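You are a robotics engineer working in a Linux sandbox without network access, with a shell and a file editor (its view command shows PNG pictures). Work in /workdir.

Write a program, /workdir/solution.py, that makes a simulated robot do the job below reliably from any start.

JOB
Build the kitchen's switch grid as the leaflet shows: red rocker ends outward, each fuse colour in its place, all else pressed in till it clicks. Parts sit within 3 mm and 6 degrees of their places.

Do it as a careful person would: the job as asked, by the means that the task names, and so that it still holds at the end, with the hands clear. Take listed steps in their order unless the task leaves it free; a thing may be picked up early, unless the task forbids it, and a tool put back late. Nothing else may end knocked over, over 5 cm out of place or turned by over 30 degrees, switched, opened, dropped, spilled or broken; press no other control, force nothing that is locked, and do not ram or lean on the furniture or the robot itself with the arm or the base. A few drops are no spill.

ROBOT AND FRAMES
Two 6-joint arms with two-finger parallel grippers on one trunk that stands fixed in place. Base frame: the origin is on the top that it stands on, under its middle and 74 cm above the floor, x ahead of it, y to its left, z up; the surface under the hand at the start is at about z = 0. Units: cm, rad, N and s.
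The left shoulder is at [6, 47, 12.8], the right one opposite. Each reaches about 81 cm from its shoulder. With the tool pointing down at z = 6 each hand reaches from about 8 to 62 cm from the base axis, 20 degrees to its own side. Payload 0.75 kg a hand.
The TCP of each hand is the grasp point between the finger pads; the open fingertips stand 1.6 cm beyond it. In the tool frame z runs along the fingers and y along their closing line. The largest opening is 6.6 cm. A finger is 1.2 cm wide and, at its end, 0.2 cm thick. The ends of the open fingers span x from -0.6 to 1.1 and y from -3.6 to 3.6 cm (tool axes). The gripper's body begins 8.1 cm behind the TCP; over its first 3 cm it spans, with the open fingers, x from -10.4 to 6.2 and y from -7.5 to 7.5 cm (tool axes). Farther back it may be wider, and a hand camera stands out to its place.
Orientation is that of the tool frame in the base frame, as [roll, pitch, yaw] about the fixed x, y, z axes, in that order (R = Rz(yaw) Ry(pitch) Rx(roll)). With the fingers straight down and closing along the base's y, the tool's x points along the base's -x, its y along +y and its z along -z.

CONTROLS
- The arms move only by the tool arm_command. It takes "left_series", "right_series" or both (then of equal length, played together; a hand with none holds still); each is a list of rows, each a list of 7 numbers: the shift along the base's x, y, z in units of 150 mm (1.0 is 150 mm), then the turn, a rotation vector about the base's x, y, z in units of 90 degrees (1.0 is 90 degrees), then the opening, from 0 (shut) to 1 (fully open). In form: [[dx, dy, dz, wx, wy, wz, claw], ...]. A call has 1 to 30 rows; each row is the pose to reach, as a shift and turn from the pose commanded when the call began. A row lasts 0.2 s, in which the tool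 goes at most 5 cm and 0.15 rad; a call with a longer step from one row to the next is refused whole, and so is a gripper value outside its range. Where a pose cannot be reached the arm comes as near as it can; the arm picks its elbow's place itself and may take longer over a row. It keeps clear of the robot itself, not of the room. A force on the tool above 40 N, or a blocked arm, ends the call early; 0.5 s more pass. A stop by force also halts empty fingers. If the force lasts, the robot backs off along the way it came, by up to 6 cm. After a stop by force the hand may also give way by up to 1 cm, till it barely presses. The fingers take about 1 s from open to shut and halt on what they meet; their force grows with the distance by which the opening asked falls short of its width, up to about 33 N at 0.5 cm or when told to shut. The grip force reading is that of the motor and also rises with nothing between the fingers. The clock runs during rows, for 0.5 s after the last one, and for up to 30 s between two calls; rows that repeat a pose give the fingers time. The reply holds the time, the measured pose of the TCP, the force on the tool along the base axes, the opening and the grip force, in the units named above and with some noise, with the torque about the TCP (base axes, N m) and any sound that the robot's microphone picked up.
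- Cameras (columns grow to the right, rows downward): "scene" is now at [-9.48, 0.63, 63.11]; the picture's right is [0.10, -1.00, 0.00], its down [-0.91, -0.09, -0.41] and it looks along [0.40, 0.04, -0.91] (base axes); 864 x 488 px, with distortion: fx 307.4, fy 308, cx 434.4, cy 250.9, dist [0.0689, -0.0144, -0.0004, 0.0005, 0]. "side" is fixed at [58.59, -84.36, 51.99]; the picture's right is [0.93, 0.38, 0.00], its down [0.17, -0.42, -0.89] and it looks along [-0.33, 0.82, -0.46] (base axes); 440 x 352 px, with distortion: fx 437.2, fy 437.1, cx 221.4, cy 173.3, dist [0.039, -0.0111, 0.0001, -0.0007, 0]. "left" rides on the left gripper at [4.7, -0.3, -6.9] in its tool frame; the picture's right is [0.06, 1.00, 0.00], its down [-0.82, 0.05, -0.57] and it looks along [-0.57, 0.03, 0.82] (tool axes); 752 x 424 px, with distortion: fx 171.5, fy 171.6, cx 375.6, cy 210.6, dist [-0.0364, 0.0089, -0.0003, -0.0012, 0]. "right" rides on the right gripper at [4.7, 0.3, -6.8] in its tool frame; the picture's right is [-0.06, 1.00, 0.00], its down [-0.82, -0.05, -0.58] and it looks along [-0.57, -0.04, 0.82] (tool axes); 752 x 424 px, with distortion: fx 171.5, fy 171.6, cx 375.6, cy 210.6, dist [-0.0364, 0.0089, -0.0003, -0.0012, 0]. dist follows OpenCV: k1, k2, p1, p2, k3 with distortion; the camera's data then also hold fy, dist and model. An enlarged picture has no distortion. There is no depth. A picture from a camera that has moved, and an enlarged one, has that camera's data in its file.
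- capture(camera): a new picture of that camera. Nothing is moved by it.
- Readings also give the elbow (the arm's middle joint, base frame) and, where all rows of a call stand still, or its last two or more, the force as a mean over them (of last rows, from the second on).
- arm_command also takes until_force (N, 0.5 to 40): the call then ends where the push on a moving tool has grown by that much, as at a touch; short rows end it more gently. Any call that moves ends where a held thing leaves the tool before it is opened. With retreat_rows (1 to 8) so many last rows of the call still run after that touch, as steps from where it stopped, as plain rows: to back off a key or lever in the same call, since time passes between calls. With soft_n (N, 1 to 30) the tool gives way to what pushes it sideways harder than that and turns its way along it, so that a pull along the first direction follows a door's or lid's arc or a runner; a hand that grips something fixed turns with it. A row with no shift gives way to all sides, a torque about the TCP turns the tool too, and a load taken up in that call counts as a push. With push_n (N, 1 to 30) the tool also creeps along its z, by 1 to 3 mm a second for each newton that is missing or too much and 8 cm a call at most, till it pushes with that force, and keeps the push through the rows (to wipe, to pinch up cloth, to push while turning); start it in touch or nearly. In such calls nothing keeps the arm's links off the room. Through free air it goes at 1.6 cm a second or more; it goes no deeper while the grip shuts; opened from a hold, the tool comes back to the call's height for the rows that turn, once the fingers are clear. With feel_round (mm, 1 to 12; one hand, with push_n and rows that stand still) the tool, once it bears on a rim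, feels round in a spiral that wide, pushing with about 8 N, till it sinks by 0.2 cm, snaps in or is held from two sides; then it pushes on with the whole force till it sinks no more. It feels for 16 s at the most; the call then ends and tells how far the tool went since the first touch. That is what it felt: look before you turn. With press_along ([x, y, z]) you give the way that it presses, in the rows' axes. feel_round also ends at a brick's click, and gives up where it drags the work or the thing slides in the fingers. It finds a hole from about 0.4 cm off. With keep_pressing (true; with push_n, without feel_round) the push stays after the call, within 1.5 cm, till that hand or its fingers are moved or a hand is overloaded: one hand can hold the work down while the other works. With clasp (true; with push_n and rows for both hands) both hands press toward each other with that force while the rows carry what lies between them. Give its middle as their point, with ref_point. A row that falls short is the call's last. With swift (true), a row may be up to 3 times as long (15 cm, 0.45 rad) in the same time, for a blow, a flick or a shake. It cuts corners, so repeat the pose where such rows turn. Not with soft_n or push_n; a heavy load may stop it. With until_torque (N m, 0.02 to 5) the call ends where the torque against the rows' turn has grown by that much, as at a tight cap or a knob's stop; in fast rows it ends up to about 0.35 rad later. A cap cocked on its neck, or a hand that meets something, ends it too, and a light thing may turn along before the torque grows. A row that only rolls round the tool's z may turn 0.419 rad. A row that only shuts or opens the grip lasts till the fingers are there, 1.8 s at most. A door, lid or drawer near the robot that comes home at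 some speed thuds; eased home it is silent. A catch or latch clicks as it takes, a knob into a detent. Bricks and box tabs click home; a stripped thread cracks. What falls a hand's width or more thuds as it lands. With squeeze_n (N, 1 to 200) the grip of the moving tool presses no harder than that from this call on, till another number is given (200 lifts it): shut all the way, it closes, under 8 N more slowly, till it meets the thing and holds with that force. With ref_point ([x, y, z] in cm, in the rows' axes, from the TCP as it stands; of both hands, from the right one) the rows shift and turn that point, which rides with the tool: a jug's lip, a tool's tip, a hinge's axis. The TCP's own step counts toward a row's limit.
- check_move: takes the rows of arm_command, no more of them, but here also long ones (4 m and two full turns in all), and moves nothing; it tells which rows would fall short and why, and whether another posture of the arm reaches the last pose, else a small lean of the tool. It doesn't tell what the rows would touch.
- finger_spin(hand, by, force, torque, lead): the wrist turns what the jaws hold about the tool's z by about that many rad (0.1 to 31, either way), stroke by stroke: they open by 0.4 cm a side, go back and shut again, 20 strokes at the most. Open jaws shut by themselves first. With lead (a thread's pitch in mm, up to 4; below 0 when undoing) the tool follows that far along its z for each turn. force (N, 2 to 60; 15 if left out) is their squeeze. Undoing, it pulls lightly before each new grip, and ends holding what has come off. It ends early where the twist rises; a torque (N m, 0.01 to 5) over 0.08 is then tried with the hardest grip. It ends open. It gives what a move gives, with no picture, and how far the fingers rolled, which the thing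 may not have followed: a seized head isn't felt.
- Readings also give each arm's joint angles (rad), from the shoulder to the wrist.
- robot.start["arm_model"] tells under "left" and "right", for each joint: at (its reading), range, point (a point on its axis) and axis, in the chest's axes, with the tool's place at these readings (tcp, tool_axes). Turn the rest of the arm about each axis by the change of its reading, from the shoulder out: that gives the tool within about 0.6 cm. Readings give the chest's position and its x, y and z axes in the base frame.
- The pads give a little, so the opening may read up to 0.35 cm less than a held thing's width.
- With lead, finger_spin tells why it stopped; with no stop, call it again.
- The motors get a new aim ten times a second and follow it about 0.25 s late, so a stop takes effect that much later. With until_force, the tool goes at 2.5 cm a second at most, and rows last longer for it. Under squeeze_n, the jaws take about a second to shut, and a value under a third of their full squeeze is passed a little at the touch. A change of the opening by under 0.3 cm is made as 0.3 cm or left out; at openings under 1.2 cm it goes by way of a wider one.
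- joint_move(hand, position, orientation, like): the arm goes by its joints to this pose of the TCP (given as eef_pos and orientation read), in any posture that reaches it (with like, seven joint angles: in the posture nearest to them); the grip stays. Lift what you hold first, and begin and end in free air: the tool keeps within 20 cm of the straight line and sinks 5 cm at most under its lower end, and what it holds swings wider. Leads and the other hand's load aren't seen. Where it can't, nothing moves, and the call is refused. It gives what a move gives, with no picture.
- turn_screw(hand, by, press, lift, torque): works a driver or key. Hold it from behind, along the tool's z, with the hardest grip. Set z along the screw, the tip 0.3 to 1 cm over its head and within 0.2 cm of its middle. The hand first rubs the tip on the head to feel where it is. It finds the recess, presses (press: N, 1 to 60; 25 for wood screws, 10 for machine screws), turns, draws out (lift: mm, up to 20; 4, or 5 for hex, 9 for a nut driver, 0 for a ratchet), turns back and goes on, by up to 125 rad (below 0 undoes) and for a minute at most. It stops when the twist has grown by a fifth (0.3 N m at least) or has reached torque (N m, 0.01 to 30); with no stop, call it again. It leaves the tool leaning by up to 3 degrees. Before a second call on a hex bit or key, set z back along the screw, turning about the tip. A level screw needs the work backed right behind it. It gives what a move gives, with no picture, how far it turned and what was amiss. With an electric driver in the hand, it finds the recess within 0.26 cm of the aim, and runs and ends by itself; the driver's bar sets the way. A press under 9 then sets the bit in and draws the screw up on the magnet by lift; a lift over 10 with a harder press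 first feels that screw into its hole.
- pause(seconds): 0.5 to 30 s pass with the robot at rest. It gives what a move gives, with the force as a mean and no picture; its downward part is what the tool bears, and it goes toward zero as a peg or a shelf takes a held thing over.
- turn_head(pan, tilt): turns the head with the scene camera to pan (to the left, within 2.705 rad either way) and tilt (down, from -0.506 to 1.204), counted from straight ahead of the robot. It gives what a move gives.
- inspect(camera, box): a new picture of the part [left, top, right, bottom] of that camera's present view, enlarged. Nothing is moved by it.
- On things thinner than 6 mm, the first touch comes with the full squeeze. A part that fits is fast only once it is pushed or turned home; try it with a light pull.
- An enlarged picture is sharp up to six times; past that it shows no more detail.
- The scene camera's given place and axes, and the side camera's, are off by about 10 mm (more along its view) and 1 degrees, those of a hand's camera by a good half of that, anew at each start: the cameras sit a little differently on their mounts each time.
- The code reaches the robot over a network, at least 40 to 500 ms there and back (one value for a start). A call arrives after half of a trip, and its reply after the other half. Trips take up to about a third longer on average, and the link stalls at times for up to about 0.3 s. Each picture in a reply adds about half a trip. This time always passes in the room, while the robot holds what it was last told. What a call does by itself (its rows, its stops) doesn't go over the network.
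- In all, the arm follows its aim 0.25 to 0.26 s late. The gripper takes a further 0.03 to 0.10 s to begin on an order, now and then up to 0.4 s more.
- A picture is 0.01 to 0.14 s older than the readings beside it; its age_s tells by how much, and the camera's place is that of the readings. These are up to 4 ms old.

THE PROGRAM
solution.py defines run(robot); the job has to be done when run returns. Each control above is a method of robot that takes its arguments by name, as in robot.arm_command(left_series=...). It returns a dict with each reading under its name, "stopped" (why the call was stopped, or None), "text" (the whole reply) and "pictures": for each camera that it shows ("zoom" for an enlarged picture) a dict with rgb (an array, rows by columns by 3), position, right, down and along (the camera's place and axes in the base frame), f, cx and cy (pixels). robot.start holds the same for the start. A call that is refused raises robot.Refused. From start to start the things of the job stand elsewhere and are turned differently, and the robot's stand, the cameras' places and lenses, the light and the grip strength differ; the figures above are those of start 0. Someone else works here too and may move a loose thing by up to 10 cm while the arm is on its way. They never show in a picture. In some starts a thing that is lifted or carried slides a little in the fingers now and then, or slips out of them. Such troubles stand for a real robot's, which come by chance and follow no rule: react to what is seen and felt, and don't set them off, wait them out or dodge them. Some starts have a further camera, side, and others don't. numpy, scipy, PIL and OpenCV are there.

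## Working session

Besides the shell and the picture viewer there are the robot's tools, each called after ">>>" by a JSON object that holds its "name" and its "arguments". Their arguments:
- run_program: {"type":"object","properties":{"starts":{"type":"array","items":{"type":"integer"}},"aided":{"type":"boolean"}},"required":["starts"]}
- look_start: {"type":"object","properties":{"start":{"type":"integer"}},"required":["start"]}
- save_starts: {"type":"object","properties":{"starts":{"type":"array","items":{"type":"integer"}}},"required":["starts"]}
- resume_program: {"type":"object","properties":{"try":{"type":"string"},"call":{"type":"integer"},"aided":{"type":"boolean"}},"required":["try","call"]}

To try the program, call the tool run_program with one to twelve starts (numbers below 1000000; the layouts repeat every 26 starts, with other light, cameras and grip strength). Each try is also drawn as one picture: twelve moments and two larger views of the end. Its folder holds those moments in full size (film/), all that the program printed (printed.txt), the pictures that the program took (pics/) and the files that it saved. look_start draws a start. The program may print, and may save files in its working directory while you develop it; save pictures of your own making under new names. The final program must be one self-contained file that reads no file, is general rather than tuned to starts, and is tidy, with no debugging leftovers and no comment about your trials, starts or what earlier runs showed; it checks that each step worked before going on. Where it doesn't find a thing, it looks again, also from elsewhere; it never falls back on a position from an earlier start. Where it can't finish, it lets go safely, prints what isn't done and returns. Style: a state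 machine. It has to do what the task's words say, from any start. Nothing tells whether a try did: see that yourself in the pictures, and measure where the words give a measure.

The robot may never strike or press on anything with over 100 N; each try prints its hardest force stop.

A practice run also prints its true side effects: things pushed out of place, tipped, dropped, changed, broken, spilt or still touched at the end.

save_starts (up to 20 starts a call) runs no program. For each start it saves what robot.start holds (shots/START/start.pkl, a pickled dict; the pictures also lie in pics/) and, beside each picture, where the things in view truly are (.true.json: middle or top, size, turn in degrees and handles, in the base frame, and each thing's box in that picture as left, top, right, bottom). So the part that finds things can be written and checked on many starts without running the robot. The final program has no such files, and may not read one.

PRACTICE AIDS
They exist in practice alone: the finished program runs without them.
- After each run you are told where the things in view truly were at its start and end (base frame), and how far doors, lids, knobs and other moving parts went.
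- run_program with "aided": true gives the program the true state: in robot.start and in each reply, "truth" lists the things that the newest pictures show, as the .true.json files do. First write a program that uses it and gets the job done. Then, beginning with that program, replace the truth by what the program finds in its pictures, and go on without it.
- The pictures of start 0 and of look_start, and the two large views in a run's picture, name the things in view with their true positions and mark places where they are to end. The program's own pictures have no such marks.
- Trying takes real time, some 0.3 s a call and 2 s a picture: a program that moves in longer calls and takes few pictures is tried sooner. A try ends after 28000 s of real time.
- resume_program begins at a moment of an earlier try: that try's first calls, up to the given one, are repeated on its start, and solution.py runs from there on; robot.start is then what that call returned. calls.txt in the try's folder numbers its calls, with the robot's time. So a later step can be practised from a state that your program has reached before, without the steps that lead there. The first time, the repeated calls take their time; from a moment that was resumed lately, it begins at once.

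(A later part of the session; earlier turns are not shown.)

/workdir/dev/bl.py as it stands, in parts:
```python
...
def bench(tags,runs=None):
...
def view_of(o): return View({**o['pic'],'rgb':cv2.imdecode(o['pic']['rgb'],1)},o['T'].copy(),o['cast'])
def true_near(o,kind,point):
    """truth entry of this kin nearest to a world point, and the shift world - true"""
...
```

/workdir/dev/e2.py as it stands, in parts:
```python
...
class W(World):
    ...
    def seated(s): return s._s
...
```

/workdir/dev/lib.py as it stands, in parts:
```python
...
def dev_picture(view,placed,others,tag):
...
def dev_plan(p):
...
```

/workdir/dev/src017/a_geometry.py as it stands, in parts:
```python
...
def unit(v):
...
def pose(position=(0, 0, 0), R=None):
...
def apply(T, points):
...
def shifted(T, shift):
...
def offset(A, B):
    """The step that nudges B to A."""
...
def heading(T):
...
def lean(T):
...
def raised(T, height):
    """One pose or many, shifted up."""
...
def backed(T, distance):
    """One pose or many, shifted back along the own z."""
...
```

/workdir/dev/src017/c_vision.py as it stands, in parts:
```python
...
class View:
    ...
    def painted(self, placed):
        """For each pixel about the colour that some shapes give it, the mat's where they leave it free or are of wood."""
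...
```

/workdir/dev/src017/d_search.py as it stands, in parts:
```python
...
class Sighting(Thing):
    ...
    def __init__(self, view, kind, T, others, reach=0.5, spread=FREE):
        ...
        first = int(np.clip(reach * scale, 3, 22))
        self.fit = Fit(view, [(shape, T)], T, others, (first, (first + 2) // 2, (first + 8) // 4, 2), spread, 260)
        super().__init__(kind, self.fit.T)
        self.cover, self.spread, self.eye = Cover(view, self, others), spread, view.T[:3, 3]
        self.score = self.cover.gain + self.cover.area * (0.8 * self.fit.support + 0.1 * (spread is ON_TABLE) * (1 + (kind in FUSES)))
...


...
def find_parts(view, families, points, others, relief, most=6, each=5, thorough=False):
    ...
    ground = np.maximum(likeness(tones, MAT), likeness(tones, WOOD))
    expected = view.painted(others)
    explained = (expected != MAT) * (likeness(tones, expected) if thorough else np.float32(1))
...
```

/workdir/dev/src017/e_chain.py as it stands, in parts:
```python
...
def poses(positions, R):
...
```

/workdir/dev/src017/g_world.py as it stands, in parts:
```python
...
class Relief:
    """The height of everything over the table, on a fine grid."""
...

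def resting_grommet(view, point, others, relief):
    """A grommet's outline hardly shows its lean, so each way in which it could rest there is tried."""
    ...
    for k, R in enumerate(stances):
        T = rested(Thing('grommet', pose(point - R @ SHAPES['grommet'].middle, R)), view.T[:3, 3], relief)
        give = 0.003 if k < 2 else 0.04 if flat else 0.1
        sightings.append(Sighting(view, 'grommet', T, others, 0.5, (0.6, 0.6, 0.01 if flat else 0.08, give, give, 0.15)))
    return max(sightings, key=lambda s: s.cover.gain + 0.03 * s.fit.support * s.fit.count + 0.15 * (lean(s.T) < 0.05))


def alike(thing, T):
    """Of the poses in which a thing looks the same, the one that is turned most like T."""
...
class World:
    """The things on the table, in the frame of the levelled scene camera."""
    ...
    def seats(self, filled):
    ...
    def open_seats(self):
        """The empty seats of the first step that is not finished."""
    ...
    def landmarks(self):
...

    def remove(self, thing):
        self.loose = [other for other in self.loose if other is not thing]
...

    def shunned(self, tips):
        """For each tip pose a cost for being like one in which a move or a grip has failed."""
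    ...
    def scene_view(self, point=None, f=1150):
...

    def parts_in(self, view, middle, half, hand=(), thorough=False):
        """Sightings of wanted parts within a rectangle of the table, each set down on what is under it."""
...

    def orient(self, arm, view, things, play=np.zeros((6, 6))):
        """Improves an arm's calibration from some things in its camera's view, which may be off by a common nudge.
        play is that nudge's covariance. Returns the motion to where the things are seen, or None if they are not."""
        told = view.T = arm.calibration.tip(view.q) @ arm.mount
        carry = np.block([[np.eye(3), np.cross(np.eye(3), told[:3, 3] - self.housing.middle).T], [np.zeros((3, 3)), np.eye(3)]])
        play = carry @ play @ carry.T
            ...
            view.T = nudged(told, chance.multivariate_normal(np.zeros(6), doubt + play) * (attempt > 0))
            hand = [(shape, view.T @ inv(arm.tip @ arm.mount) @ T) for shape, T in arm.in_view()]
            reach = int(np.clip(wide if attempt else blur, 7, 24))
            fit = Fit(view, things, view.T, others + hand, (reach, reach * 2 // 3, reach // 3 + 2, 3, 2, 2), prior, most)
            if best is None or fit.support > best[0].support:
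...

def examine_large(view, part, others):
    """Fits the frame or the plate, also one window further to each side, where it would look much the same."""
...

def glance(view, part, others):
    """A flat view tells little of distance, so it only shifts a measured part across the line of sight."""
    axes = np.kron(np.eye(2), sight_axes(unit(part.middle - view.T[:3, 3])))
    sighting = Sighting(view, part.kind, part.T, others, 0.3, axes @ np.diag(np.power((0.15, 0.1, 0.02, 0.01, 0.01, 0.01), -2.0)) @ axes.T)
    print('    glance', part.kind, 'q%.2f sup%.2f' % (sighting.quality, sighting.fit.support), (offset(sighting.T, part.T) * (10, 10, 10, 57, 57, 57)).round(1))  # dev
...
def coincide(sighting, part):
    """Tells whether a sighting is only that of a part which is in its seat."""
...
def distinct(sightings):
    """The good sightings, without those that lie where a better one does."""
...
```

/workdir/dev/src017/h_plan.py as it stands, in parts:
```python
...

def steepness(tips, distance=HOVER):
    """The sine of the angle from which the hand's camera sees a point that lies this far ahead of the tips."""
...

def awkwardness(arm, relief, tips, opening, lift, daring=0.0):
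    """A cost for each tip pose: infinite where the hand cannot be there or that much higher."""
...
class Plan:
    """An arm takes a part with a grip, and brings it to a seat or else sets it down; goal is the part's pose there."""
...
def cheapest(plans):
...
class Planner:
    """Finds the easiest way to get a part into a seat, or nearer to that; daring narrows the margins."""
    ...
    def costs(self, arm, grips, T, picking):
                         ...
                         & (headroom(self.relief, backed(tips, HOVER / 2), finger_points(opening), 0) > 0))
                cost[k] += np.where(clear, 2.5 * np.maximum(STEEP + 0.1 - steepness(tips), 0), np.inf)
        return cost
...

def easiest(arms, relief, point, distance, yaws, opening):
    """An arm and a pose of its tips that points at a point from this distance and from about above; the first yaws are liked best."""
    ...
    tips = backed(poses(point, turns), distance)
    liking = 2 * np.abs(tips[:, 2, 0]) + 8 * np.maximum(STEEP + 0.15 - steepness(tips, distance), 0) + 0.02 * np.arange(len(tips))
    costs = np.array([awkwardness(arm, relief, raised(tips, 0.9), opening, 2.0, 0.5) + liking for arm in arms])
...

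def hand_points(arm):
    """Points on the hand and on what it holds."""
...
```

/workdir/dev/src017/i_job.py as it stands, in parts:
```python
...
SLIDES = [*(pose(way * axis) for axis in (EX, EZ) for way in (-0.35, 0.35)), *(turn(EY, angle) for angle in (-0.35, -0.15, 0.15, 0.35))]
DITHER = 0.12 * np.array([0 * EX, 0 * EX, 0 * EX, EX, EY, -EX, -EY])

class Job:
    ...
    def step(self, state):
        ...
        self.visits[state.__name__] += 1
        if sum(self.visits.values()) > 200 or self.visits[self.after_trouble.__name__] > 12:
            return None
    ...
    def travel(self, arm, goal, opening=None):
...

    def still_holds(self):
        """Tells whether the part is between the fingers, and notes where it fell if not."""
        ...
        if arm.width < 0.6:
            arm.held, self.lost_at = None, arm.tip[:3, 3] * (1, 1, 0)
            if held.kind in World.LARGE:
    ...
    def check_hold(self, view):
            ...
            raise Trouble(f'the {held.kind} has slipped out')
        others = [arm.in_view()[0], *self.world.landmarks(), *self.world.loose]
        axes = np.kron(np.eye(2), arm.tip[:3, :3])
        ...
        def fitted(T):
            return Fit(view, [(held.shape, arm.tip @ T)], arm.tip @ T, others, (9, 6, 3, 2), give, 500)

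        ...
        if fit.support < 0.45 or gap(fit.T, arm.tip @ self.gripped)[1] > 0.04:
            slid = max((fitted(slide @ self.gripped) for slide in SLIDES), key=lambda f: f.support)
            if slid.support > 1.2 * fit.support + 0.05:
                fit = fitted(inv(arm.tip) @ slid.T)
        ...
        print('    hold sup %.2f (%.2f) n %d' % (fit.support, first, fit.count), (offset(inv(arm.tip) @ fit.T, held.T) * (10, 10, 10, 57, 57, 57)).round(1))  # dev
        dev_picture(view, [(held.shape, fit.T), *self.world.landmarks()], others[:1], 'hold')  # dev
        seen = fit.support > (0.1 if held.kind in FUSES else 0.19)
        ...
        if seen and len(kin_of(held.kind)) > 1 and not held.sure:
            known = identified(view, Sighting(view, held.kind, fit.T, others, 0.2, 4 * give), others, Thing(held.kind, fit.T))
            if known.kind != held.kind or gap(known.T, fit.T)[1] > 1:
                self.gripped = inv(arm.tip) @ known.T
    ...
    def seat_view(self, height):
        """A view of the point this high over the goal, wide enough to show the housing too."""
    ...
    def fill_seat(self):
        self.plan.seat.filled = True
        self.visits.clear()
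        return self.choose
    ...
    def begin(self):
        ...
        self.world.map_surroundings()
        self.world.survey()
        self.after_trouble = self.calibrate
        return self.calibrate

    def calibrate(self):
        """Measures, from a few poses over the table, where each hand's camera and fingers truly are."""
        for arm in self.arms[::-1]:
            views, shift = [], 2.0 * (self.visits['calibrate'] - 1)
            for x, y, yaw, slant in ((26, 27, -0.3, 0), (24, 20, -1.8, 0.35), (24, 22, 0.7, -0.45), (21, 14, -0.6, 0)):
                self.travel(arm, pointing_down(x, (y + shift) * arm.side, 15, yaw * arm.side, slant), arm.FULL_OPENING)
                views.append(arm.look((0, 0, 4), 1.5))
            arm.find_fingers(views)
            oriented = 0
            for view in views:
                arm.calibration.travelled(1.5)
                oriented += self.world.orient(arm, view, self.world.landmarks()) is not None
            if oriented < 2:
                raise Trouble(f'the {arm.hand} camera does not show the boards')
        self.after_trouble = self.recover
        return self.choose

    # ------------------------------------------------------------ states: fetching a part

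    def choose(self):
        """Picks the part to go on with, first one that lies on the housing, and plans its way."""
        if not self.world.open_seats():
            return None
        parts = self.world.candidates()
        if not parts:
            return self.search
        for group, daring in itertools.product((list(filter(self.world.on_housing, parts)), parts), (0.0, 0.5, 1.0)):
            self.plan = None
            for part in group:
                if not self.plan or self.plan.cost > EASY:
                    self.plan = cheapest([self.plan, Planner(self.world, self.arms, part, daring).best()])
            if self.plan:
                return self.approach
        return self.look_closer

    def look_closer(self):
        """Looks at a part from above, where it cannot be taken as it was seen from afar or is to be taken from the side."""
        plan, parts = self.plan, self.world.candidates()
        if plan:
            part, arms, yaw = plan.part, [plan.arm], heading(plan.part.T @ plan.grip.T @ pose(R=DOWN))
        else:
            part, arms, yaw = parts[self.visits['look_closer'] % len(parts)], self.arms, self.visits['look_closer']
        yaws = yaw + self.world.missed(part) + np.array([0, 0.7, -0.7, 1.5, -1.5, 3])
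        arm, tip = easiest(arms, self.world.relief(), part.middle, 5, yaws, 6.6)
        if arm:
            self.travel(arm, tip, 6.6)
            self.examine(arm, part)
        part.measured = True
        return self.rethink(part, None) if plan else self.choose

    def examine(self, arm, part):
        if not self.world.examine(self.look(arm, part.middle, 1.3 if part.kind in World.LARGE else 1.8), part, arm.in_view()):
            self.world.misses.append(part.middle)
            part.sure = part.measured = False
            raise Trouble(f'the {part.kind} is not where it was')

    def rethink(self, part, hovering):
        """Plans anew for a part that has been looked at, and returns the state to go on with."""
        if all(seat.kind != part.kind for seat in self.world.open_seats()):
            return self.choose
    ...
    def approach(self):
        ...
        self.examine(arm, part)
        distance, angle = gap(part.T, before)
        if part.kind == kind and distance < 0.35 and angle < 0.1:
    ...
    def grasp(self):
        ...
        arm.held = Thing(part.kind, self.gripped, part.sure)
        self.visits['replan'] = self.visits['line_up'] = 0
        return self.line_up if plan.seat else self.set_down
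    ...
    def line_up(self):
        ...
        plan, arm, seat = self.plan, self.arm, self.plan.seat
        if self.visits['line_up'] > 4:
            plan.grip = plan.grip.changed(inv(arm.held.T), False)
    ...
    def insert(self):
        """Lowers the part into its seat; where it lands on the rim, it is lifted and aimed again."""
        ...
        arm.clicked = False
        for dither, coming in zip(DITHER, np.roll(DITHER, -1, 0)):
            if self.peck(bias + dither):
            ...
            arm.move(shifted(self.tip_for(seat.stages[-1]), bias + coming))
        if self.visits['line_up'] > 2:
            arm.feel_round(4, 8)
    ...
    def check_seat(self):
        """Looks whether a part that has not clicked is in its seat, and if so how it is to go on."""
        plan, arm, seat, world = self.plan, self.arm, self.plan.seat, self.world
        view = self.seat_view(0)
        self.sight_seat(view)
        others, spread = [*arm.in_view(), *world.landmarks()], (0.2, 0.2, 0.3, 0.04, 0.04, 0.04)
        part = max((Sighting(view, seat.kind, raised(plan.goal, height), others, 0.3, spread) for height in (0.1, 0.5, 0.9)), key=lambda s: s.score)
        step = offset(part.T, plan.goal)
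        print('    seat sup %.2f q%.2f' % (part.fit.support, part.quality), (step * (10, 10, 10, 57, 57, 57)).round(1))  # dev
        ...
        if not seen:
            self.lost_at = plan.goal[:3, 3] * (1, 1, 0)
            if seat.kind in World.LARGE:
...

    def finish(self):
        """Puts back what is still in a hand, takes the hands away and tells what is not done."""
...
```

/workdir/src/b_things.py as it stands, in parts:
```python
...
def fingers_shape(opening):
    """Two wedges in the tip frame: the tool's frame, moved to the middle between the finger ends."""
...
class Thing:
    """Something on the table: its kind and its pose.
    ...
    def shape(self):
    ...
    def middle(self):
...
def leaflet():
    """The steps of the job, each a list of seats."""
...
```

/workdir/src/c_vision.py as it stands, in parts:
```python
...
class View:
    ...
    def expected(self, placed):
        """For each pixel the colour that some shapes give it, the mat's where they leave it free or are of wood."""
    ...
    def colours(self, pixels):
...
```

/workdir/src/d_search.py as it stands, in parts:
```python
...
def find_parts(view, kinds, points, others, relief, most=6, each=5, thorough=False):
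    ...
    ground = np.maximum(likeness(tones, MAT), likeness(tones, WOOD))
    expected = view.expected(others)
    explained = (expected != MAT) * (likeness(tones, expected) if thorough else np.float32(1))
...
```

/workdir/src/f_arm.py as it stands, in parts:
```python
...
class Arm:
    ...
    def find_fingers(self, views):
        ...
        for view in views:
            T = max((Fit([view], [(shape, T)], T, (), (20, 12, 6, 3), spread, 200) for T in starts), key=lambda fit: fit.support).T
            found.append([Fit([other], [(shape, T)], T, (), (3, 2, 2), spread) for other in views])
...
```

```bash
cd /workdir; cat > dev/ed.py <<'EOF'
def sub(path, old, new, count=1):
    s=open(path).read()
    assert s.count(old)>=1, (path, old)
    assert count!=1 or s.count(old)==1, (path, old, s.count(old))
    open(path,'w').write(s.replace(old,new))
def between(path, first, last, new):
    s=open(path).read(); assert s.count(first)==1,(path,first,s.count(first))
    a=s.index(first); e=s.index(last,a) if last else len(s)
    open(path,'w').write(s[:a]+new+s[e:])
a,b,c,d,e,f,g,h,i=(f'/workdir/src/{n}.py' for n in 'a_geometry b_things c_vision d_search e_chain f_arm g_world h_plan i_job'.split())
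EOF
python - <<'EOF'
import sys; sys.path.insert(0,'dev')
from ed import *
sub(g,"def resting_grommet(view, point,","def resting_grommet(views, point,")
sub(g,"R)), view.T[:3, 3], relief)","R)), views[0].T[:3, 3], relief)")
sub(g,"Sighting(view, 'grommet'","Sighting(views, 'grommet'")
sub(g,"Fit(view, ","Fit([view], ",0)
sub(g,"Cover(view, ","Cover([view], ",0)
sub(g,"view.painted(","view.expected(")
between(g,"    def remove(self, thing):","    def shunned(",'''    def scenery(self):
        """The landmarks as they look from above."""
        framed = any(seat.kind == 'frame' for seat in self.seats(True))
        return self.landmarks() + [(GLOOM, self.housing.T)] * framed

    def remove(self, thing):
        self.loose = [other for other in self.loose if other is not thing]
        self.large = {kind: other for kind, other in self.large.items() if other is not thing}

    def add(self, thing):
        if thing.kind in self.LARGE:
            self.large[thing.kind] = thing
        else:
            self.loose.append(thing)

    def fill(self, seat):
        seat.filled = True
        self.loose, self.misses = [part for part in self.loose if self.wanted(kin_of(part.kind))], []

    def wanted(self, kinds):
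        return sum(seat.kind in kinds for seat in self.seats(False))

    def possible(self, kind):
        """What a part may be that was taken for this kind, which comes last."""
        return [other for other in kin_of(kind) if other != kind and self.wanted([other])] + [kind]

    def parts_of(self, kinds):
        return [part for part in [*self.loose, *self.large.values()] if part.kind in kinds]

    def candidates(self):
        """The parts that may go in next; if there is none, one that may have been taken for another kind."""
        kinds = [seat.kind for seat in self.open_seats()]
        if not self.parts_of(kinds):
            for part in [part for part in self.parts_of(kin_of(kinds[0])) if not part.sure][-1:]:
                part.kind = kinds[0]
        return sorted(self.parts_of(kinds), key=lambda part: lean(part.T))

    def complete(self):
        """Tells whether all parts of the kin that is due are known."""
        kinds = kin_of(self.open_seats()[0].kind)
        return len(self.parts_of(kinds)) >= self.wanted(kinds) and bool(self.candidates())

    def on_housing(self, part):
        return np.abs(apply(inv(self.housing.T), part.middle)[:2]).max() < 7.5

    def doubts(self, part):
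        return part.doubted or self.on_housing(part)

''')
between(g,"    def parts_in(self","    def orient(",'''    def parts_in(self, view, kinds, middle, half, thorough=False):
        """Sightings of parts within a rectangle of the table, each set down on what is under it."""
        kinds, others = [kind for kind in kinds if self.wanted([kind]) and kind not in self.LARGE], self.scenery()
        eye, relief, barred = view.T[:3, 3], Relief(others), Relief(self.robot_parts, self.barred)

        def on_table(points):
            return barred.at(points + (points - eye) * points[..., 2:] / (eye[2] - points[..., 2:]), 0.5) == 0

        axes = [np.arange(m - h, m + h, 0.33) for m, h in zip(middle, half)]
        points = np.stack(np.meshgrid(*axes, [0.0]), -1).reshape(-1, 3)
        points[:, 2] = relief.at(points) + 1.3
        sightings = [s for s in find_parts(view, kinds, points[on_table(points)], others, relief, thorough=thorough)
                     if on_table(s.middle) and not any(coincide(s, part) for part in self.seated())]
        grommets = [resting_grommet([view], s.middle, others, relief) for s in distinct([s for s in sightings if s.kind == 'grommet'])]
        sightings = distinct(grommets + [s for s in sightings if s.kind != 'grommet'])
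        for sighting in sightings:
            sighting.T = rested(sighting, eye, relief)
            sighting.T = alike(sighting, sighting.T)
        return sightings

    def adopt(self, sightings):
        """Keeps the loose parts that are sure, and adds the best sightings, old or new, till each kin has as many as are wanted."""
        kept = [part for part in self.loose if part.sure or not isinstance(part, Sighting)]
        taken = self.misses + [part.middle for part in kept]
        fresh = [s for s in distinct(sightings + [part for part in self.loose if part not in kept])
                 if all(np.linalg.norm(s.middle - point) > 1.3 for point in taken)]
        parts = kept + sorted(fresh, key=lambda s: 2 * s.cover.spill - s.quality - s.fit.support)
        self.loose = [part for kinds in KINS for part in [part for part in parts if part.kind in kinds][:self.wanted(kinds)]]
        for s in self.loose:  # dev
            print('  %-10s' % s.kind, s.middle.round(1), 'tilt %3d' % np.degrees(lean(s.T)), 'q%.2f sup%.2f' % (s.quality, s.fit.support) if s in fresh else 'kept')  # dev

    def survey(self):
        """Finds anew the loose parts that are still wanted."""
        sightings = [s for middle in self.TILES for s in self.parts_in(self.scene_view((*middle, 1), 1350), SHAPES, middle, (13, 18))]
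        self.loose = [part for part in self.loose if part.sure]
        self.adopt(sightings)

    def examine(self, views, part):
        """Corrects a part's pose, and its kind, from close views; tells whether they show it well."""
        others = [thing for thing in [*self.scenery(), *self.loose] if thing is not part]
        eye, kinds, relief = views[0].T[:3, 3], self.possible(part.kind), Relief(self.landmarks())
        if part.kind in self.LARGE:
            return examine_large(views, part, others)
        if part.looks > (unit(eye - part.middle)[2] > STEEP):
            return glance(views[0], part, others)
        best = identified(views, kinds, sighting_near(views, kinds, part, others, relief), others, part)
        resting = rested(best, eye, relief)
        rise = resting[2, 3] - best.T[2, 3]
        print('    examine', len(views), best.kind, 'q%.2f sup%.2f spill%.2f tilt %d' % (best.quality, best.fit.support, best.cover.spill, np.degrees(lean(best.T))), best.spread is ON_TABLE, 'rise %.2f' % rise, (offset(alike(best, part.T), part.T) * (10, 10, 10, 57, 57, 57)).round(1))  # dev
        dev_picture(views[-1], [best], others, 'examine')  # dev
        if len(views) == 1:
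            good, best.T = best.plausible and -0.4 < rise < 1.2, resting
        else:
            good = best.plausible and rise < 0.8
        if good:
            part.kind, part.T, part.sure, part.looks = best.kind, alike(best, part.T), best.sure, len(views)
        return good

''')
sub(g,"""        told = view.T = arm.calibration.tip(view.q) @ arm.mount
""","""        told, view.riders = arm.calibration.tip(view.q) @ arm.mount, arm.in_view()
""")
sub(g,"""            hand = [(shape, view.T @ inv(arm.tip @ arm.mount) @ T) for shape, T in arm.in_view()]
""","")
sub(g,"others + hand,","others,")
between(g,"def examine_large(","def glance(",'''def sighting_near(views, kinds, part, others, relief):
    """The best fit of a part at about its place: as it was known, unless the views show it otherwise."""
    kinds = [kind for kind in kinds if family_of(kind) == family_of(part.kind)]
    points = part.middle + np.c_[square_grid(16, 0.33).reshape(-1, 2), np.zeros(256)]
    found = [s for view in views for s in find_parts(view, kinds, points, others, relief, 1, 4, True)]
    if len(views) > 1:
        found = [best_sighting(views, kinds, [shifted(s.T, depth * unit(s.middle - s.eye)) for depth in (-1.2, -0.6, 0, 0.6, 1.2)],
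                               [], others, relief) for s in found]
    known = best_sighting(views, kinds, [part.T], [], others, relief)
    best = finest([known, *found])
    best = known if known.score > 0.95 * best.score else best
    if part.kind == 'grommet':
        return finest([resting_grommet(views, best.middle, others, relief), best][:len(views)])
    return best


def examine_large(views, part, others):
    """Fits the frame or the plate, also one window further to each side, where it would look much the same."""
    def fitted(T):
        return Fit(views, [(part.shape, T)], T, others, (16, 10, 6, 3, 2, 2), (0.5, 0.5, 0.3, 0.03, 0.03, 0.05))

    first = fitted(part.T)
    fits = [first, *(fitted(first.T @ pose(side * (COLUMNS[1] - COLUMNS[0]) * EX)) for side in (-1, 1))]
    fit = max(fits, key=lambda f: f.support + Cover(views, Thing(part.kind, f.T), others, 60).share(part.shape.colours[0]))
    print('    examine', len(views), part.kind, 'sup', np.round([f.support for f in fits], 2), (offset(fit.T, part.T) * (10, 10, 10, 57, 57, 57)).round(1))  # dev
    dev_picture(views[-1], [(part.shape, fit.T)], others, 'examine')  # dev
    seen = fit.support > 0.28 - 0.04 * (len(views) - 1)
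    if seen:
        part.T, part.looks = fit.T, max(part.looks, len(views))
    return seen


''')
sub(g,'''"""A flat view tells little of distance, so it only shifts a measured part across the line of sight."""''','''"""Shifts a part that has been measured in better views, only across the line of sight; tells whether it is there."""''')
sub(g,"sighting = Sighting(view, part.kind","sighting = Sighting([view], part.kind")

# ---- plan
between(h,"def steepness(","def awkwardness(",'''def sights(tips, distance):
    """The direction to the hand's camera from a point that lies this far ahead of the tips."""
    return tips[..., :3, :3] @ unit(np.array([4.35, 0, -8.5 - distance]))


''')
sub(h,"STEEP + 0.1 - steepness(tips), 0)","STEEP + 0.1 - sights(tips, HOVER)[:, 2], 0)")
between(h,"def easiest(","def hand_points(",'''def easiest(arms, relief, point, distance, yaws, opening, views=()):
    """An arm and a pose of its tips that points at a point from this distance and from about above.

    The first yaws are liked best, and so are lines of sight that are free and unlike those of some views."""
    turns = np.array([rot(EZ * yaw) @ rot(EY * slant) @ DOWN for yaw in yaws for slant in (0, -0.2, 0.2, -0.4, 0.4, -0.6, 0.6)])
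    tips = backed(poses(point, turns), distance)
    lines = sights(tips, distance)
    along = point + lines[:, None] * np.arange(3.5, 10, 0.25)[:, None]
    liking = 2 * np.abs(tips[:, 2, 0]) + 8 * np.maximum(STEEP + 0.15 - lines[:, 2], 0) + 0.3 * np.linspace(0, 1, len(tips)) * 3
    liking += 3 * (along[..., 2] < relief.at(along, 0.5)).any(1)
    liking += sum(15 * np.maximum(lines @ unit(view.T[:3, 3] - point) - 0.8, 0) for view in views)
    costs = np.array([awkwardness(arm, relief, raised(tips, 0.9), opening, 2.0, 0.5) + liking for arm in arms])
    if costs.min() == np.inf:
        return None, None
    row, column = np.unravel_index(costs.argmin(), costs.shape)
    return arms[row], tips[column]


'''.replace("0.3 * np.linspace(0, 1, len(tips)) * 3","0.02 * np.arange(len(tips))"))

# ---- job
sub(i,"DITHER = 0.12 * np.array([0 * EX, 0 * EX, 0 * EX, EX, EY, -EX, -EY])","DITHERS = 0.12 * np.array([[0 * way, way, -way] for way in (0 * EX, EX, EY)])")
sub(i,"if sum(self.visits.values()) > 200 or","if self.visits[state.__name__] > 30 or")
sub(i,"""    def still_holds(self):""","""    def look_at(self, arm, part):
        return self.look(arm, part.middle, 1.3 if part.kind in World.LARGE else 1.8)

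    def still_holds(self):""")
sub(i,"others = [arm.in_view()[0], *self.world.landmarks(), *self.world.loose]","view.riders, others = arm.in_view()[:1], [*self.world.landmarks(), *self.world.loose]")
sub(i,"return Fit(view, [(held","return Fit([view], [(held")
sub(i,"""            slid = max((fitted(slide @ self.gripped) for slide in SLIDES), key=lambda f: f.support)
            if slid.support > 1.2 * fit.support + 0.05:""","""            slid = max((fitted(slide @ self.gripped) for slide in SLIDES), key=lambda f: f.support * f.count)
            if slid.support * slid.count > (1.25 * fit.support + 0.03) * fit.count:""")
sub(i,"*self.world.landmarks()], others[:1], 'hold')","*self.world.landmarks()], (), 'hold')")
sub(i,"""            known = identified(view, Sighting(view, held.kind, fit.T, others, 0.2, 4 * give), others, Thing(held.kind, fit.T))
""","""            sighting = Sighting([view], held.kind, fit.T, others, 0.2, 4 * give)
            known = identified([view], self.world.possible(held.kind), sighting, others, Thing(held.kind, fit.T))
""")
sub(i,"        self.plan.seat.filled = True\n","        self.world.fill(self.plan.seat)\n")
between(i,"    def choose(self):","        distance, angle = gap(part.T, before)",'''    def choose(self):
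        """Picks the part to go on with, first one that lies on the housing, and plans its way."""
        world = self.world
        if not world.open_seats():
            return None
        parts = world.candidates()
        if not parts:
            return self.search
        for group, daring in itertools.product((list(filter(world.on_housing, world.loose)), parts), (0.0, 0.5, 1.0)):
            self.plan = None
            for part in group:
                if world.on_housing(part) and part.looks < 2:
                    self.plan = Plan(0, None, part, None, part.T)
                    return self.look_closer
                if not self.plan or self.plan.cost > EASY:
                    self.plan = cheapest([self.plan, Planner(world, self.arms, part, daring).best()])
            if self.plan:
                return self.approach
        part = parts[self.visits['look_closer'] % len(parts)]
        self.plan, part.doubted = Plan(0, None, part, None, part.T), True
        return self.look_closer

    def look_closer(self):
        """Looks at a part from above, and from further sides till the views leave no doubt of it."""
        world, arm, part, grip, views = self.world, self.arm, self.plan.part, self.plan.grip, []
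        yaw = heading(part.T @ grip.T @ pose(R=DOWN)) if grip else 0.4 * self.visits['look_closer']
        part.looks = 0
        while len(views) <= world.doubts(part) or not world.examine(views, part):
            if len(views) == 3:
                self.lost_at = part.middle
                world.misses.append(part.middle)
                world.loose = [other for other in world.loose if other is not part]
                raise Trouble(f'the {part.kind} is not where it was')
            arm, tip = easiest([arm] if arm else self.arms, world.relief(), part.middle, 5, yaw + AROUND, 6.6, views)
            if not arm:
                part.looks = 2
                break
            self.travel(arm, tip, 6.6)
            views.append(self.look_at(arm, part))
        return self.rethink(part, None)

    def rethink(self, part, hovering):
        """Plans anew for a part that has been looked at, and returns the state to go on with."""
        if part not in self.world.candidates() and not self.world.on_housing(part):
            return self.choose
        self.plan = next(filter(None, (Planner(self.world, self.arms, part, daring).best(hovering) for daring in (0.0, 0.5, 1.0))), None)
        return self.approach if self.plan else self.choose

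    def approach(self):
        """Hovers over the part, takes a close look at it and adapts the plan to that."""
        plan, arm, part = self.plan, self.arm, self.plan.part
        dev_plan(plan)  # dev
        if part.looks < (2 if self.world.doubts(part) else sights(part.T @ plan.grip.T, HOVER)[2] < STEEP):
            return self.look_closer
        self.travel(arm, backed(part.T @ plan.grip.T, HOVER), plan.grip.opening)
        kind, before = part.kind, part.T
        if not self.world.examine([self.look_at(arm, part)], part) and part.looks < 2:
            part.doubted = True
            return self.look_closer
''')
sub(i,"DITHERS =","AROUND = np.array([0, 0.7, -0.7, 1.5, -1.5, 2.3, -2.3, 3.1])\nDITHERS =")
sub(i,"        part.measured = False\n","        part.looks, part.doubted = 0, True\n")
sub(i,"""        for dither, coming in zip(DITHER, np.roll(DITHER, -1, 0)):""","""        dithers = DITHERS[(self.visits['insert'] - 1) % len(DITHERS)]
        for dither, coming in zip(dithers, np.roll(dithers, -1, 0)):""")
sub(i,"self.visits['replan'] = self.visits['line_up'] = 0","self.visits['replan'] = self.visits['line_up'] = self.visits['insert'] = 0")
sub(i,"if self.visits['line_up'] > 4:","if self.visits['line_up'] > 6:")
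sub(i,"if self.visits['line_up'] > 2:","if self.visits['insert'] > 2:")
sub(i,"""        others, spread = [*arm.in_view(), *world.landmarks()], (0.2, 0.2, 0.3, 0.04, 0.04, 0.04)
        part = max((Sighting(view, seat.kind, raised(plan.goal, height), others, 0.3, spread) for height in (0.1, 0.5, 0.9)), key=lambda s: s.score)
""","""        others, spread = world.landmarks(), (0.2, 0.2, 0.3, 0.04, 0.04, 0.04)
        part = finest(Sighting([view], seat.kind, raised(plan.goal, height), others, 0.3, spread) for height in (0.1, 0.5, 0.9))
""")
sub(i,"""        plan, arm, seat, world = self.plan, self.arm, self.plan.seat, self.world
        view = self.seat_view(0)""","""        plan, seat, world = self.plan, self.plan.seat, self.world
        view = self.seat_view(0)""")
sub(i,"self.lost_at = plan.goal[:3, 3] * (1, 1, 0)","self.lost_at = plan.goal[:3, 3]")
sub(i,"arm.held, self.lost_at = None, arm.tip[:3, 3] * (1, 1, 0)","arm.held, self.lost_at = None, arm.tip[:3, 3]")
between(i,"        self.world.survey()\n        return self.choose if self.lost_at","    def finish(",'''        self.world.survey()
        return self.choose if self.world.complete() else self.search

    def search(self):
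        """Looks for parts that are missing: on the housing, where one was lost, and then with the hands' cameras all over the table."""
        world, housing, relief = self.world, self.world.housing.T[:2, 3], self.world.relief()
        kinds, views = kin_of(world.open_seats()[0].kind), []
        places = [housing, housing + (12, 0), *((x, y) for y in (18, -18, 36, -36, 0) for x in (40, 18))]
        if self.lost_at is not None:
            places.insert(0, self.lost_at[:2])
            world.adopt(world.parts_in(world.scene_view(world.housing.middle, 1350), kinds, housing, (12, 12), True))
        for place in places:
            if world.complete():
                break
            point = np.r_[place, min(relief.at(np.array(place), 2.0), RIM)]
            arm, tip = easiest(self.arms, relief, point, 12, self.visits['search'] - 1 + AROUND, 6.6, views[-1:])
            if arm:
                self.travel(arm, tip, 6.6)
                views.append(self.look(arm, point, 1.7))
                world.adopt(world.parts_in(views[-1], kinds, place, (12, 12), True))
        self.lost_at = None
        if world.candidates():
            return self.choose
        world.misses, world.loose = [], []
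        raise Trouble(f'no {world.open_seats()[0].kind} is to be found')

''')
EOF
cat dev/mock.py; cat dev/mock.sh; cat dev/e2.py
```

```text
# logic test of the state machine: ideal arms, no vision
from lib import *
import lib,random,io,contextlib
DEV['pics']=False; cv2.setNumThreads(1); V='-v' in sys.argv; CHAOS=0.12*('-c' in sys.argv)
class Fake:
    class Refused(Exception): pass
    def __init__(s,job): s.job=job; s.t=0; s.count=0; s.cmd={a.hand:a.chain.tool(a.aim) for a in job.arms}; s.w={a.hand:6.6 for a in job.arms}; s.notes=[]
    def save(s): pass
    def arm_command(s,swift=False,**k):
        hand='left' if 'left_series' in k else 'right'; rows=np.array(k[hand+'_series']); job=s.job; arm=[a for a in job.arms if a.hand==hand][0]
        assert 1<=len(rows)<=30 and np.isfinite(rows).all() and 0<=rows[:,6].min() and rows[:,6].max()<=1
        Ts=[s.cmd[hand]]+[nudged(s.cmd[hand],np.r_[r[:3]*15,r[3:6]*np.pi/2]) for r in rows]
        for a,b in zip(Ts,Ts[1:]): d,an=gap(a,b); assert d<=5*(1+2*swift) and an<=0.15*(1+2*swift),(d,an)
        s.cmd[hand]=Ts[-1]; s.t+=0.2*len(rows)+0.9; s.count+=1
        Q=arm.chain.angles(np.array(Ts)); over=np.maximum(arm.chain.limits[:,0]-Q,Q-arm.chain.limits[:,1]).max(0); q=Q[-1]
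        short=max(gap(arm.chain.tool(a),T)[0] for a,T in zip(Q,Ts)); jump=np.abs(np.diff(Q,axis=0)).max()
        if over.max()>0.0 or short>0.3 or jump>0.75 or Q[:,4].min()<0.15: s.notes.append(f'{s.count} {s.state} over {over.max():.2f} j{over.argmax()+1} short {short:.1f} jump {jump:.2f} q5 {Q[:,4].min():.2f} '+str(Ts[0][:3,3].round(0))+str(Ts[-1][:3,3].round(0)))
        if swift:
            rel=job.world.relief(); tips=np.array([arm.calibration.tip(a-arm.sag(a)) for a in arm.chain.angles(np.array([nudged(a,offset(b,a)*f) for a,b in zip(Ts,Ts[1:]) for f in (0.33,0.67,1)]))])
            pts=np.vstack([BODY,finger_points(round(rows[-1,6]*6.68 or s.w[hand],1))]+([apply(arm.held.T,arm.held.shape.corners)] if arm.held else [])); h=headroom(rel,tips,pts,0)
            far=np.linalg.norm(tips[:,:2,3]-tips[0,:2,3],axis=1)>0.6
            if h[far].min(initial=9)<0.3: s.notes.append(f'{s.count} {s.state} HIT {h[far].min():.1f} at '+str(tips[far][h[far].argmin(),:3,3].round(1))+str(tips[0,:3,3].round(0))+str(tips[-1,:3,3].round(0)))
        q=q-arm.sag(q); q-=np.clip(q-arm.q,-arm.FRICTION,arm.FRICTION); T=arm.chain.tool(q); heard=None; F=np.zeros(3); stopped=None
        st=s.state
        if st in('insert','push_home','press','lay_plate'):
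            tip=arm.calibration.tip(q); floor=job.tip_for(0.7*(st=='lay_plate'))[2,3] if arm.held else job.plan.goal[2,3]+(BEZEL_TOP if job.plan.seat.kind in('switch','holder') else SHAPES[job.plan.seat.kind].high[2])
            if st=='insert' and random.random()<4*CHAOS: floor+=job.plan.seat.depth
            if tip[2,3]<floor: F[2]=8*(floor-tip[2,3]); T=raised(T,floor-tip[2,3]); heard='snap' if F[2]>18 and random.random()>4*CHAOS else None
        if rows[-1,6]>0: s.w[hand]=rows[-1,6]*6.68
        elif st=='grasp': s.w[hand]=job.plan.grip.width-0.1 if random.random()>CHAOS else 0.0
        elif not arm.held: s.w[hand]=0.0
        if swift and random.random()<CHAOS/4: stopped='force'
        return {hand+'_eef_pos':T[:3,3],hand+'_orientation':Rotation.from_matrix(T[:3,:3]).as_euler('xyz'),hand+'_grip_width':s.w[hand],hand+'_ft_force':F,'stopped':stopped,'text':'','heard':heard}
Arm.look=lambda s,*a,**k:None; World.orient=lambda *a:np.eye(4); World.follow=lambda *a:True; World.survey=lambda s:None; World.parts_in=lambda *a:[]; World.adopt=lambda *a:None
def examine(w,view,part,hand):
    if random.random()<2*CHAOS: part.T=shifted(part.T,(0.4,0,0))
    part.measured=True
    return random.random()>CHAOS
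World.examine=examine; Job.sight_seat=lambda *a:random.random()>CHAOS/2
def hold(j,view):
    if random.random()<CHAOS/2: g=j.plan.grip; j.plan.grip=Grip(g.T,g.width,g.opening-g.width,0,g.seats and random.random()<.5); return False
    return True
Job.check_hold=hold
def check_seat(j): return j.press if j.visits['press']<2 and j.plan.seat.kind not in FUSES else j.fill_seat()
Job.check_seat=check_seat
for n in [int(a) for a in sys.argv[1:] if a[0]!='-']:
    random.seed(n); old,vs,tr=cached(n); w=old.world; w.loose,_=pickle.load(open(f'cache/loose{n:02d}.pkl','rb')); w.steps=leaflet(); w.robot_parts=[(ARM_BASE,T) for _,T in w.robot_parts[:2]]+w.robot_parts[2:]
    for t in [*w.loose,*w.large.values()]: t.measured=False
    job=Job.__new__(Job); job.arms,job.world,job.plan,job.lost_at,job.visits=old.arms,w,None,None,collections.Counter(); job.after_trouble=job.recover
    r=job.robot=Fake(job); t0=time.process_time(); C=collections.Counter(); out=io.StringIO()
    for a in job.arms: a.robot=r; a.clicked=False
    state=job.search if CHAOS else job.choose
    with contextlib.redirect_stdout(sys.stdout if V else out):
        while state:
            r.state=state.__name__; C[r.state]+=1; print(f'[{r.count} {r.t:.0f}]',r.state); state=job.step(state)
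        job.finish()
    t=out.getvalue(); open(f'/tmp/mock{n}.txt','w').write(t)
    print('%d t %.0f calls %d cpu %.0f picks %d looks %d %s'%(n,r.t,r.count,time.process_time()-t0,C['grasp'],C['look_closer'],t.strip().split('\n')[-1]),*r.notes,sep='\n   ' if r.notes else ' ')
    if 'Traceback' in t: i=t.index('Traceback'); print(t[i-300:i+1500])
export OMP_NUM_THREADS=1; cd /workdir/dev
python mock.py $1 $(seq 0 12) > /tmp/a.log 2>&1 & python mock.py $1 $(seq 13 25) > /tmp/b.log 2>&1; wait; cat /tmp/a.log /tmp/b.log
# examine results against truth; prints only the doubtful ones
from bl import *
import io,contextlib
kinds=[a for a in sys.argv[1:] if not a[0].isdigit()]
B=[o for o in bench(['examine'],[a for a in sys.argv[1:] if a[0].isdigit()]) if o['part'].kind not in World.LARGE and (not kinds or any(k in o['part'].kind for k in kinds))]
class W(World):
    def __init__(s,o): s.large=o['large']; s._s=o['seated']; s.loose=[t for t in o['loose'] if np.linalg.norm(t.middle-o['part'].middle)>0.01]
    def seated(s): return s._s
E=[];ims=[]
for o in B:
    v=view_of(o); w=W(o); part=Thing(o['part'].kind,o['part'].T.copy(),o['part'].sure); tip=o['tip']; hand=[(fingers_shape(round(o['width'],2)),tip)]
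    with contextlib.redirect_stdout(io.StringIO()) as f: ok=w.examine(v,part,hand)
    t,sh=true_near(o,part.kind,part.middle)
    line=[l for l in f.getvalue().split('\n') if 'examine' in l][0]
    e=lambda p:10*(p.middle-t['centre']-sh) if t else np.zeros(3)
    cam=v.T[:3,3]-part.middle; tilt=np.degrees(lean(part.T)); err=e(part); E.append((*err,float(line.split('sup')[1][:4])))
    if not ok or abs(err[2])>1.5 or np.hypot(*err[:2])>5 or (t and abs(tilt-t['tilt'])>5):
        print(o['run'][-2:],'%4d'%o['call'],'OK ' if ok else 'BAD','cam el %2d'%np.degrees(np.arcsin(cam[2]/np.linalg.norm(cam))),'true tilt',t and t['tilt'],'was',e(o['part']).round(1),'now',err.round(1),line[11:line.index('[')])
        ims.append(cv2.getRectSubPix(draw(v,[part],hand,2),(480,400),tuple((2*v.pixels(part.middle)).tolist())))
print(len(E),np.percentile(np.abs(E),[50,90],axis=0).round(2))
if ims: mont(ims[:12],'/workdir/v/a.png',4,0.8)
```

```bash
cd /workdir; cat >> dev/bl.py <<'EOF'
class W(World):
    def __init__(s,o,near=None):
        s.large=o['large']; s.steps=leaflet(); s.misses=[]; s.robot_parts=[]; s.barred=np.zeros(Relief.SIZE,np.float32)
        s.loose=[t for t in o['loose'] if near is None or np.linalg.norm(t.middle-near)>1.5]
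        for t in o['seated']:
            for seat in s.seats(False):
                if seat.kind==t.kind and np.linalg.norm((s.housing.T@seat.poses[0])[:3,3]-t.T[:3,3])<0.3: seat.filled=True
def hand_view(o):
    v=view_of(o); v.riders=[(fingers_shape(round(o['width'],2)),inv(v.T)@o['tip'])]; return v
EOF
cat > dev/e3.py <<'EOF'
# single and two-view examine against truth
from bl import *
import io,contextlib
B=[o for o in bench(['examine'],[a for a in sys.argv[1:] if a[0].isdigit()]) if o['part'].kind not in World.LARGE]
def run(os_):
    o=os_[0]; vs=[hand_view(x) for x in os_]; w=W(o,o['part'].middle); part=Thing(o['part'].kind,o['part'].T.copy(),o['part'].sure); t0=time.process_time()
    with contextlib.redirect_stdout(io.StringIO()) as f: ok=w.examine(vs,part)
    t,sh=true_near(o,part.kind,part.middle); line=[l for l in f.getvalue().split('\n') if 'examine' in l][0]
    err=10*(part.middle-t['centre']-sh) if t else np.zeros(3); sight=[unit(v.T[:3,3]-part.middle) for v in vs]
    return '%s %4d %s el %s ang %2d tt %3s err %s %s cpu %.1f'%(o['run'][-2:],os_[-1]['call'],'OK ' if ok else 'BAD',[int(np.degrees(np.arcsin(s[2]))) for s in sight],np.degrees(np.arccos(min(1,sight[0]@sight[-1]))),t and int(t['tilt']),err.round(1),line[12:line.index('[')],time.process_time()-t0)
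for o,n in zip(B,B[1:]):
    if o['run']==n['run'] and n['call']-o['call']<=4 and np.linalg.norm(o['part'].middle-n['part'].middle)<1.5 and o['pick']==n['pick']:
        print(run([o])); print('   '+run([o,n]),flush=True)
EOF
cd dev; export OMP_NUM_THREADS=1; (python e3.py 016_ 017_start52 017_start53 > /tmp/a.log 2>&1 & python e3.py 017_start55 017_start56 017_start59 017_start6 > /tmp/b.log 2>&1; wait); wc -l /tmp/a.log /tmp/b.log; grep -v "^   " /tmp/a.log /tmp/b.log | grep -c BAD; cat /tmp/a.log /tmp/b.log | grep "^   " | cut -c4-140 | awk 'NR%2==1' | head -60
```

```text
   14 /tmp/a.log
  204 /tmp/b.log
  218 total
0
63  157 OK  el [71, 81] ang 11 tt  68 err [-0.3 -0.5  0.5] 2 switch q1.23 sup0.55 spill0.02 tilt 69 False rise -0.10  cpu 1.7
63  410 BAD el [69, 64] ang  5 tt  86 err [ 1.7  0.3 12.8] 2 red fuse q1.11 sup0.16 spill0.15 tilt 85 True rise -0.02  cpu 0.9
68  243 OK  el [72, 27] ang 45 tt  67 err [ 3.9 -1.8  0.9] 2 holder q1.16 sup0.62 spill0.04 tilt 68 False rise -0.07  cpu 1.5
52  472 OK  el [70, 26] ang 43 tt  86 err [-1.2 -0.1  0.3] 2 brown fuse q0.66 sup0.34 spill0.01 tilt 85 True rise -0.00  cpu 0.3
59   72 OK  el [48, 58] ang 69 tt  90 err [-0.1  0.2  1.1] 2 grommet q1.06 sup0.45 spill0.05 tilt 92 False rise -0.09  cpu 1.2
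59  122 OK  el [36, 18] ang 18 tt  86 err [ 0.6 -0.5  0.3] 2 switch q0.76 sup0.42 spill0.07 tilt 86 True rise -0.01  cpu 0.9
59  365 OK  el [72, 73] ang  1 tt None err [0. 0. 0.] 2 holder q1.39 sup0.47 spill0.03 tilt 179 True rise -0.00  cpu 0.6
59  369 OK  el [71, 72] ang  0 tt None err [0. 0. 0.] 2 holder q1.37 sup0.46 spill0.03 tilt 179 True rise -0.00  cpu 0.6
59  373 OK  el [71, 71] ang  0 tt None err [0. 0. 0.] 2 holder q1.37 sup0.46 spill0.03 tilt 179 True rise -0.00  cpu 0.6
59  377 OK  el [72, 71] ang  1 tt None err [0. 0. 0.] 2 holder q1.37 sup0.46 spill0.03 tilt 179 True rise -0.00  cpu 0.6
59  397 OK  el [72, 71] ang  1 tt None err [0. 0. 0.] 2 holder q1.37 sup0.46 spill0.03 tilt 179 True rise -0.00  cpu 0.7
59  401 OK  el [71, 71] ang  1 tt None err [0. 0. 0.] 2 holder q1.37 sup0.46 spill0.04 tilt 179 True rise -0.00  cpu 0.9
59  405 OK  el [71, 71] ang  1 tt None err [0. 0. 0.] 2 holder q1.38 sup0.47 spill0.03 tilt 179 True rise -0.00  cpu 0.8
59  409 OK  el [71, 71] ang  0 tt None err [0. 0. 0.] 2 holder q1.37 sup0.46 spill0.03 tilt 179 True rise -0.00  cpu 0.6
59  413 OK  el [71, 71] ang  0 tt None err [0. 0. 0.] 2 holder q1.36 sup0.46 spill0.03 tilt 179 True rise -0.00  cpu 0.6
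59  417 OK  el [70, 71] ang  0 tt None err [0. 0. 0.] 2 holder q1.36 sup0.46 spill0.04 tilt 179 True rise -0.00  cpu 0.6
59  421 OK  el [71, 70] ang  1 tt None err [0. 0. 0.] 2 holder q1.37 sup0.47 spill0.04 tilt 179 True rise -0.00  cpu 0.6
59  425 OK  el [70, 70] ang  0 tt None err [0. 0. 0.] 2 holder q1.37 sup0.47 spill0.04 tilt 179 True rise -0.00  cpu 0.8
59  429 OK  el [71, 70] ang  1 tt None err [0. 0. 0.] 2 holder q1.37 sup0.46 spill0.04 tilt 179 True rise -0.00  cpu 0.6
59  433 OK  el [71, 70] ang  1 tt None err [0. 0. 0.] 2 holder q1.36 sup0.45 spill0.04 tilt 179 True rise -0.00  cpu 0.6
59  437 OK  el [71, 71] ang  0 tt None err [0. 0. 0.] 2 holder q1.38 sup0.47 spill0.04 tilt 179 True rise -0.00  cpu 0.6
59  441 OK  el [71, 71] ang  0 tt None err [0. 0. 0.] 2 holder q1.37 sup0.47 spill0.04 tilt 179 True rise -0.02  cpu 0.7
59  445 OK  el [70, 70] ang  0 tt None err [0. 0. 0.] 2 holder q1.37 sup0.47 spill0.04 tilt 179 True rise -0.00  cpu 0.7
59  449 OK  el [70, 70] ang  0 tt None err [0. 0. 0.] 2 holder q1.38 sup0.47 spill0.03 tilt 179 True rise -0.02  cpu 0.7
59  453 OK  el [70, 71] ang  0 tt None err [0. 0. 0.] 2 holder q1.36 sup0.46 spill0.04 tilt 179 True rise -0.00  cpu 0.6
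59  457 OK  el [70, 70] ang  0 tt None err [0. 0. 0.] 2 holder q1.37 sup0.46 spill0.04 tilt 179 True rise -0.00  cpu 0.6
59  461 OK  el [70, 68] ang  2 tt None err [0. 0. 0.] 2 holder q1.38 sup0.48 spill0.03 tilt 179 True rise -0.00  cpu 0.6
59  465 OK  el [70, 70] ang  0 tt None err [0. 0. 0.] 2 holder q1.38 sup0.48 spill0.04 tilt 179 True rise -0.02  cpu 0.6
59  469 OK  el [70, 70] ang  1 tt None err [0. 0. 0.] 2 holder q1.37 sup0.46 spill0.04 tilt 179 True rise -0.00  cpu 0.7
59  473 OK  el [70, 70] ang  0 tt None err [0. 0. 0.] 2 holder q1.36 sup0.46 spill0.04 tilt 179 True rise -0.00  cpu 0.8
59  477 OK  el [70, 70] ang  0 tt None err [0. 0. 0.] 2 holder q1.37 sup0.47 spill0.04 tilt 179 True rise -0.00  cpu 0.7
59  481 OK  el [70, 70] ang  1 tt None err [0. 0. 0.] 2 holder q1.38 sup0.48 spill0.04 tilt 179 True rise -0.02  cpu 0.7
59  485 OK  el [70, 71] ang  0 tt None err [0. 0. 0.] 2 holder q1.38 sup0.48 spill0.04 tilt 179 True rise -0.02  cpu 0.7
59  489 OK  el [70, 69] ang  0 tt None err [0. 0. 0.] 2 holder q1.37 sup0.47 spill0.04 tilt 179 True rise -0.00  cpu 0.7
59  493 OK  el [70, 69] ang  1 tt None err [0. 0. 0.] 2 holder q1.37 sup0.47 spill0.04 tilt 179 True rise -0.02  cpu 0.7
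59  497 OK  el [69, 69] ang  0 tt None err [0. 0. 0.] 2 holder q1.38 sup0.47 spill0.04 tilt 179 True rise -0.00  cpu 0.6
59  501 OK  el [70, 70] ang  0 tt None err [0. 0. 0.] 2 holder q1.37 sup0.47 spill0.04 tilt 179 True rise -0.00  cpu 0.7
59  505 OK  el [70, 70] ang  0 tt None err [0. 0. 0.] 2 holder q1.36 sup0.46 spill0.04 tilt 179 True rise -0.02  cpu 0.7
59  509 OK  el [70, 70] ang  0 tt None err [0. 0. 0.] 2 holder q1.37 sup0.47 spill0.04 tilt 179 True rise -0.00  cpu 0.6
59  513 OK  el [69, 69] ang  0 tt None err [0. 0. 0.] 2 holder q1.38 sup0.47 spill0.04 tilt 179 True rise -0.00  cpu 0.6
59  517 OK  el [70, 69] ang  0 tt None err [0. 0. 0.] 2 holder q1.38 sup0.48 spill0.04 tilt 179 True rise -0.00  cpu 0.6
59  521 OK  el [69, 71] ang  1 tt None err [0. 0. 0.] 2 holder q1.37 sup0.47 spill0.04 tilt 179 True rise -0.02  cpu 0.7
59  525 OK  el [69, 70] ang  1 tt None err [0. 0. 0.] 2 holder q1.37 sup0.46 spill0.04 tilt 179 True rise -0.00  cpu 0.7
59  529 OK  el [70, 70] ang  1 tt None err [0. 0. 0.] 2 holder q1.37 sup0.46 spill0.04 tilt 179 True rise -0.00  cpu 0.7
59  533 OK  el [70, 70] ang  1 tt None err [0. 0. 0.] 2 holder q1.37 sup0.46 spill0.04 tilt 179 True rise -0.00  cpu 0.7
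59  537 OK  el [71, 71] ang  0 tt None err [0. 0. 0.] 2 holder q1.36 sup0.46 spill0.04 tilt 179 True rise -0.00  cpu 0.7
59  541 OK  el [69, 70] ang  1 tt None err [0. 0. 0.] 2 holder q1.38 sup0.48 spill0.04 tilt 179 True rise -0.00  cpu 0.7
59  545 OK  el [71, 70] ang  0 tt None err [0. 0. 0.] 2 holder q1.37 sup0.46 spill0.04 tilt 179 True rise -0.00  cpu 0.8
59  549 OK  el [70, 70] ang  0 tt None err [0. 0. 0.] 2 holder q1.38 sup0.47 spill0.04 tilt 179 True rise -0.00  cpu 0.9
59  553 OK  el [69, 71] ang  1 tt None err [0. 0. 0.] 2 holder q1.39 sup0.48 spill0.04 tilt 179 True rise -0.00  cpu 0.9
59  557 OK  el [70, 70] ang  0 tt None err [0. 0. 0.] 2 holder q1.38 sup0.48 spill0.04 tilt 179 True rise -0.02  cpu 0.6
59  561 OK  el [70, 70] ang  0 tt None err [0. 0. 0.] 2 holder q1.36 sup0.45 spill0.04 tilt 179 True rise -0.00  cpu 0.7
59  565 OK  el [70, 71] ang  0 tt None err [0. 0. 0.] 2 holder q1.36 sup0.46 spill0.04 tilt 179 True rise -0.00  cpu 0.7
59  569 OK  el [71, 70] ang  0 tt None err [0. 0. 0.] 2 holder q1.38 sup0.48 spill0.04 tilt 179 True rise -0.00  cpu 0.7
62   50 OK  el [74, 21] ang 52 tt  63 err [-1.2  0.2  0.3] 2 grommet q1.27 sup0.52 spill0.09 tilt 62 False rise -0.00  cpu 2.6
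```

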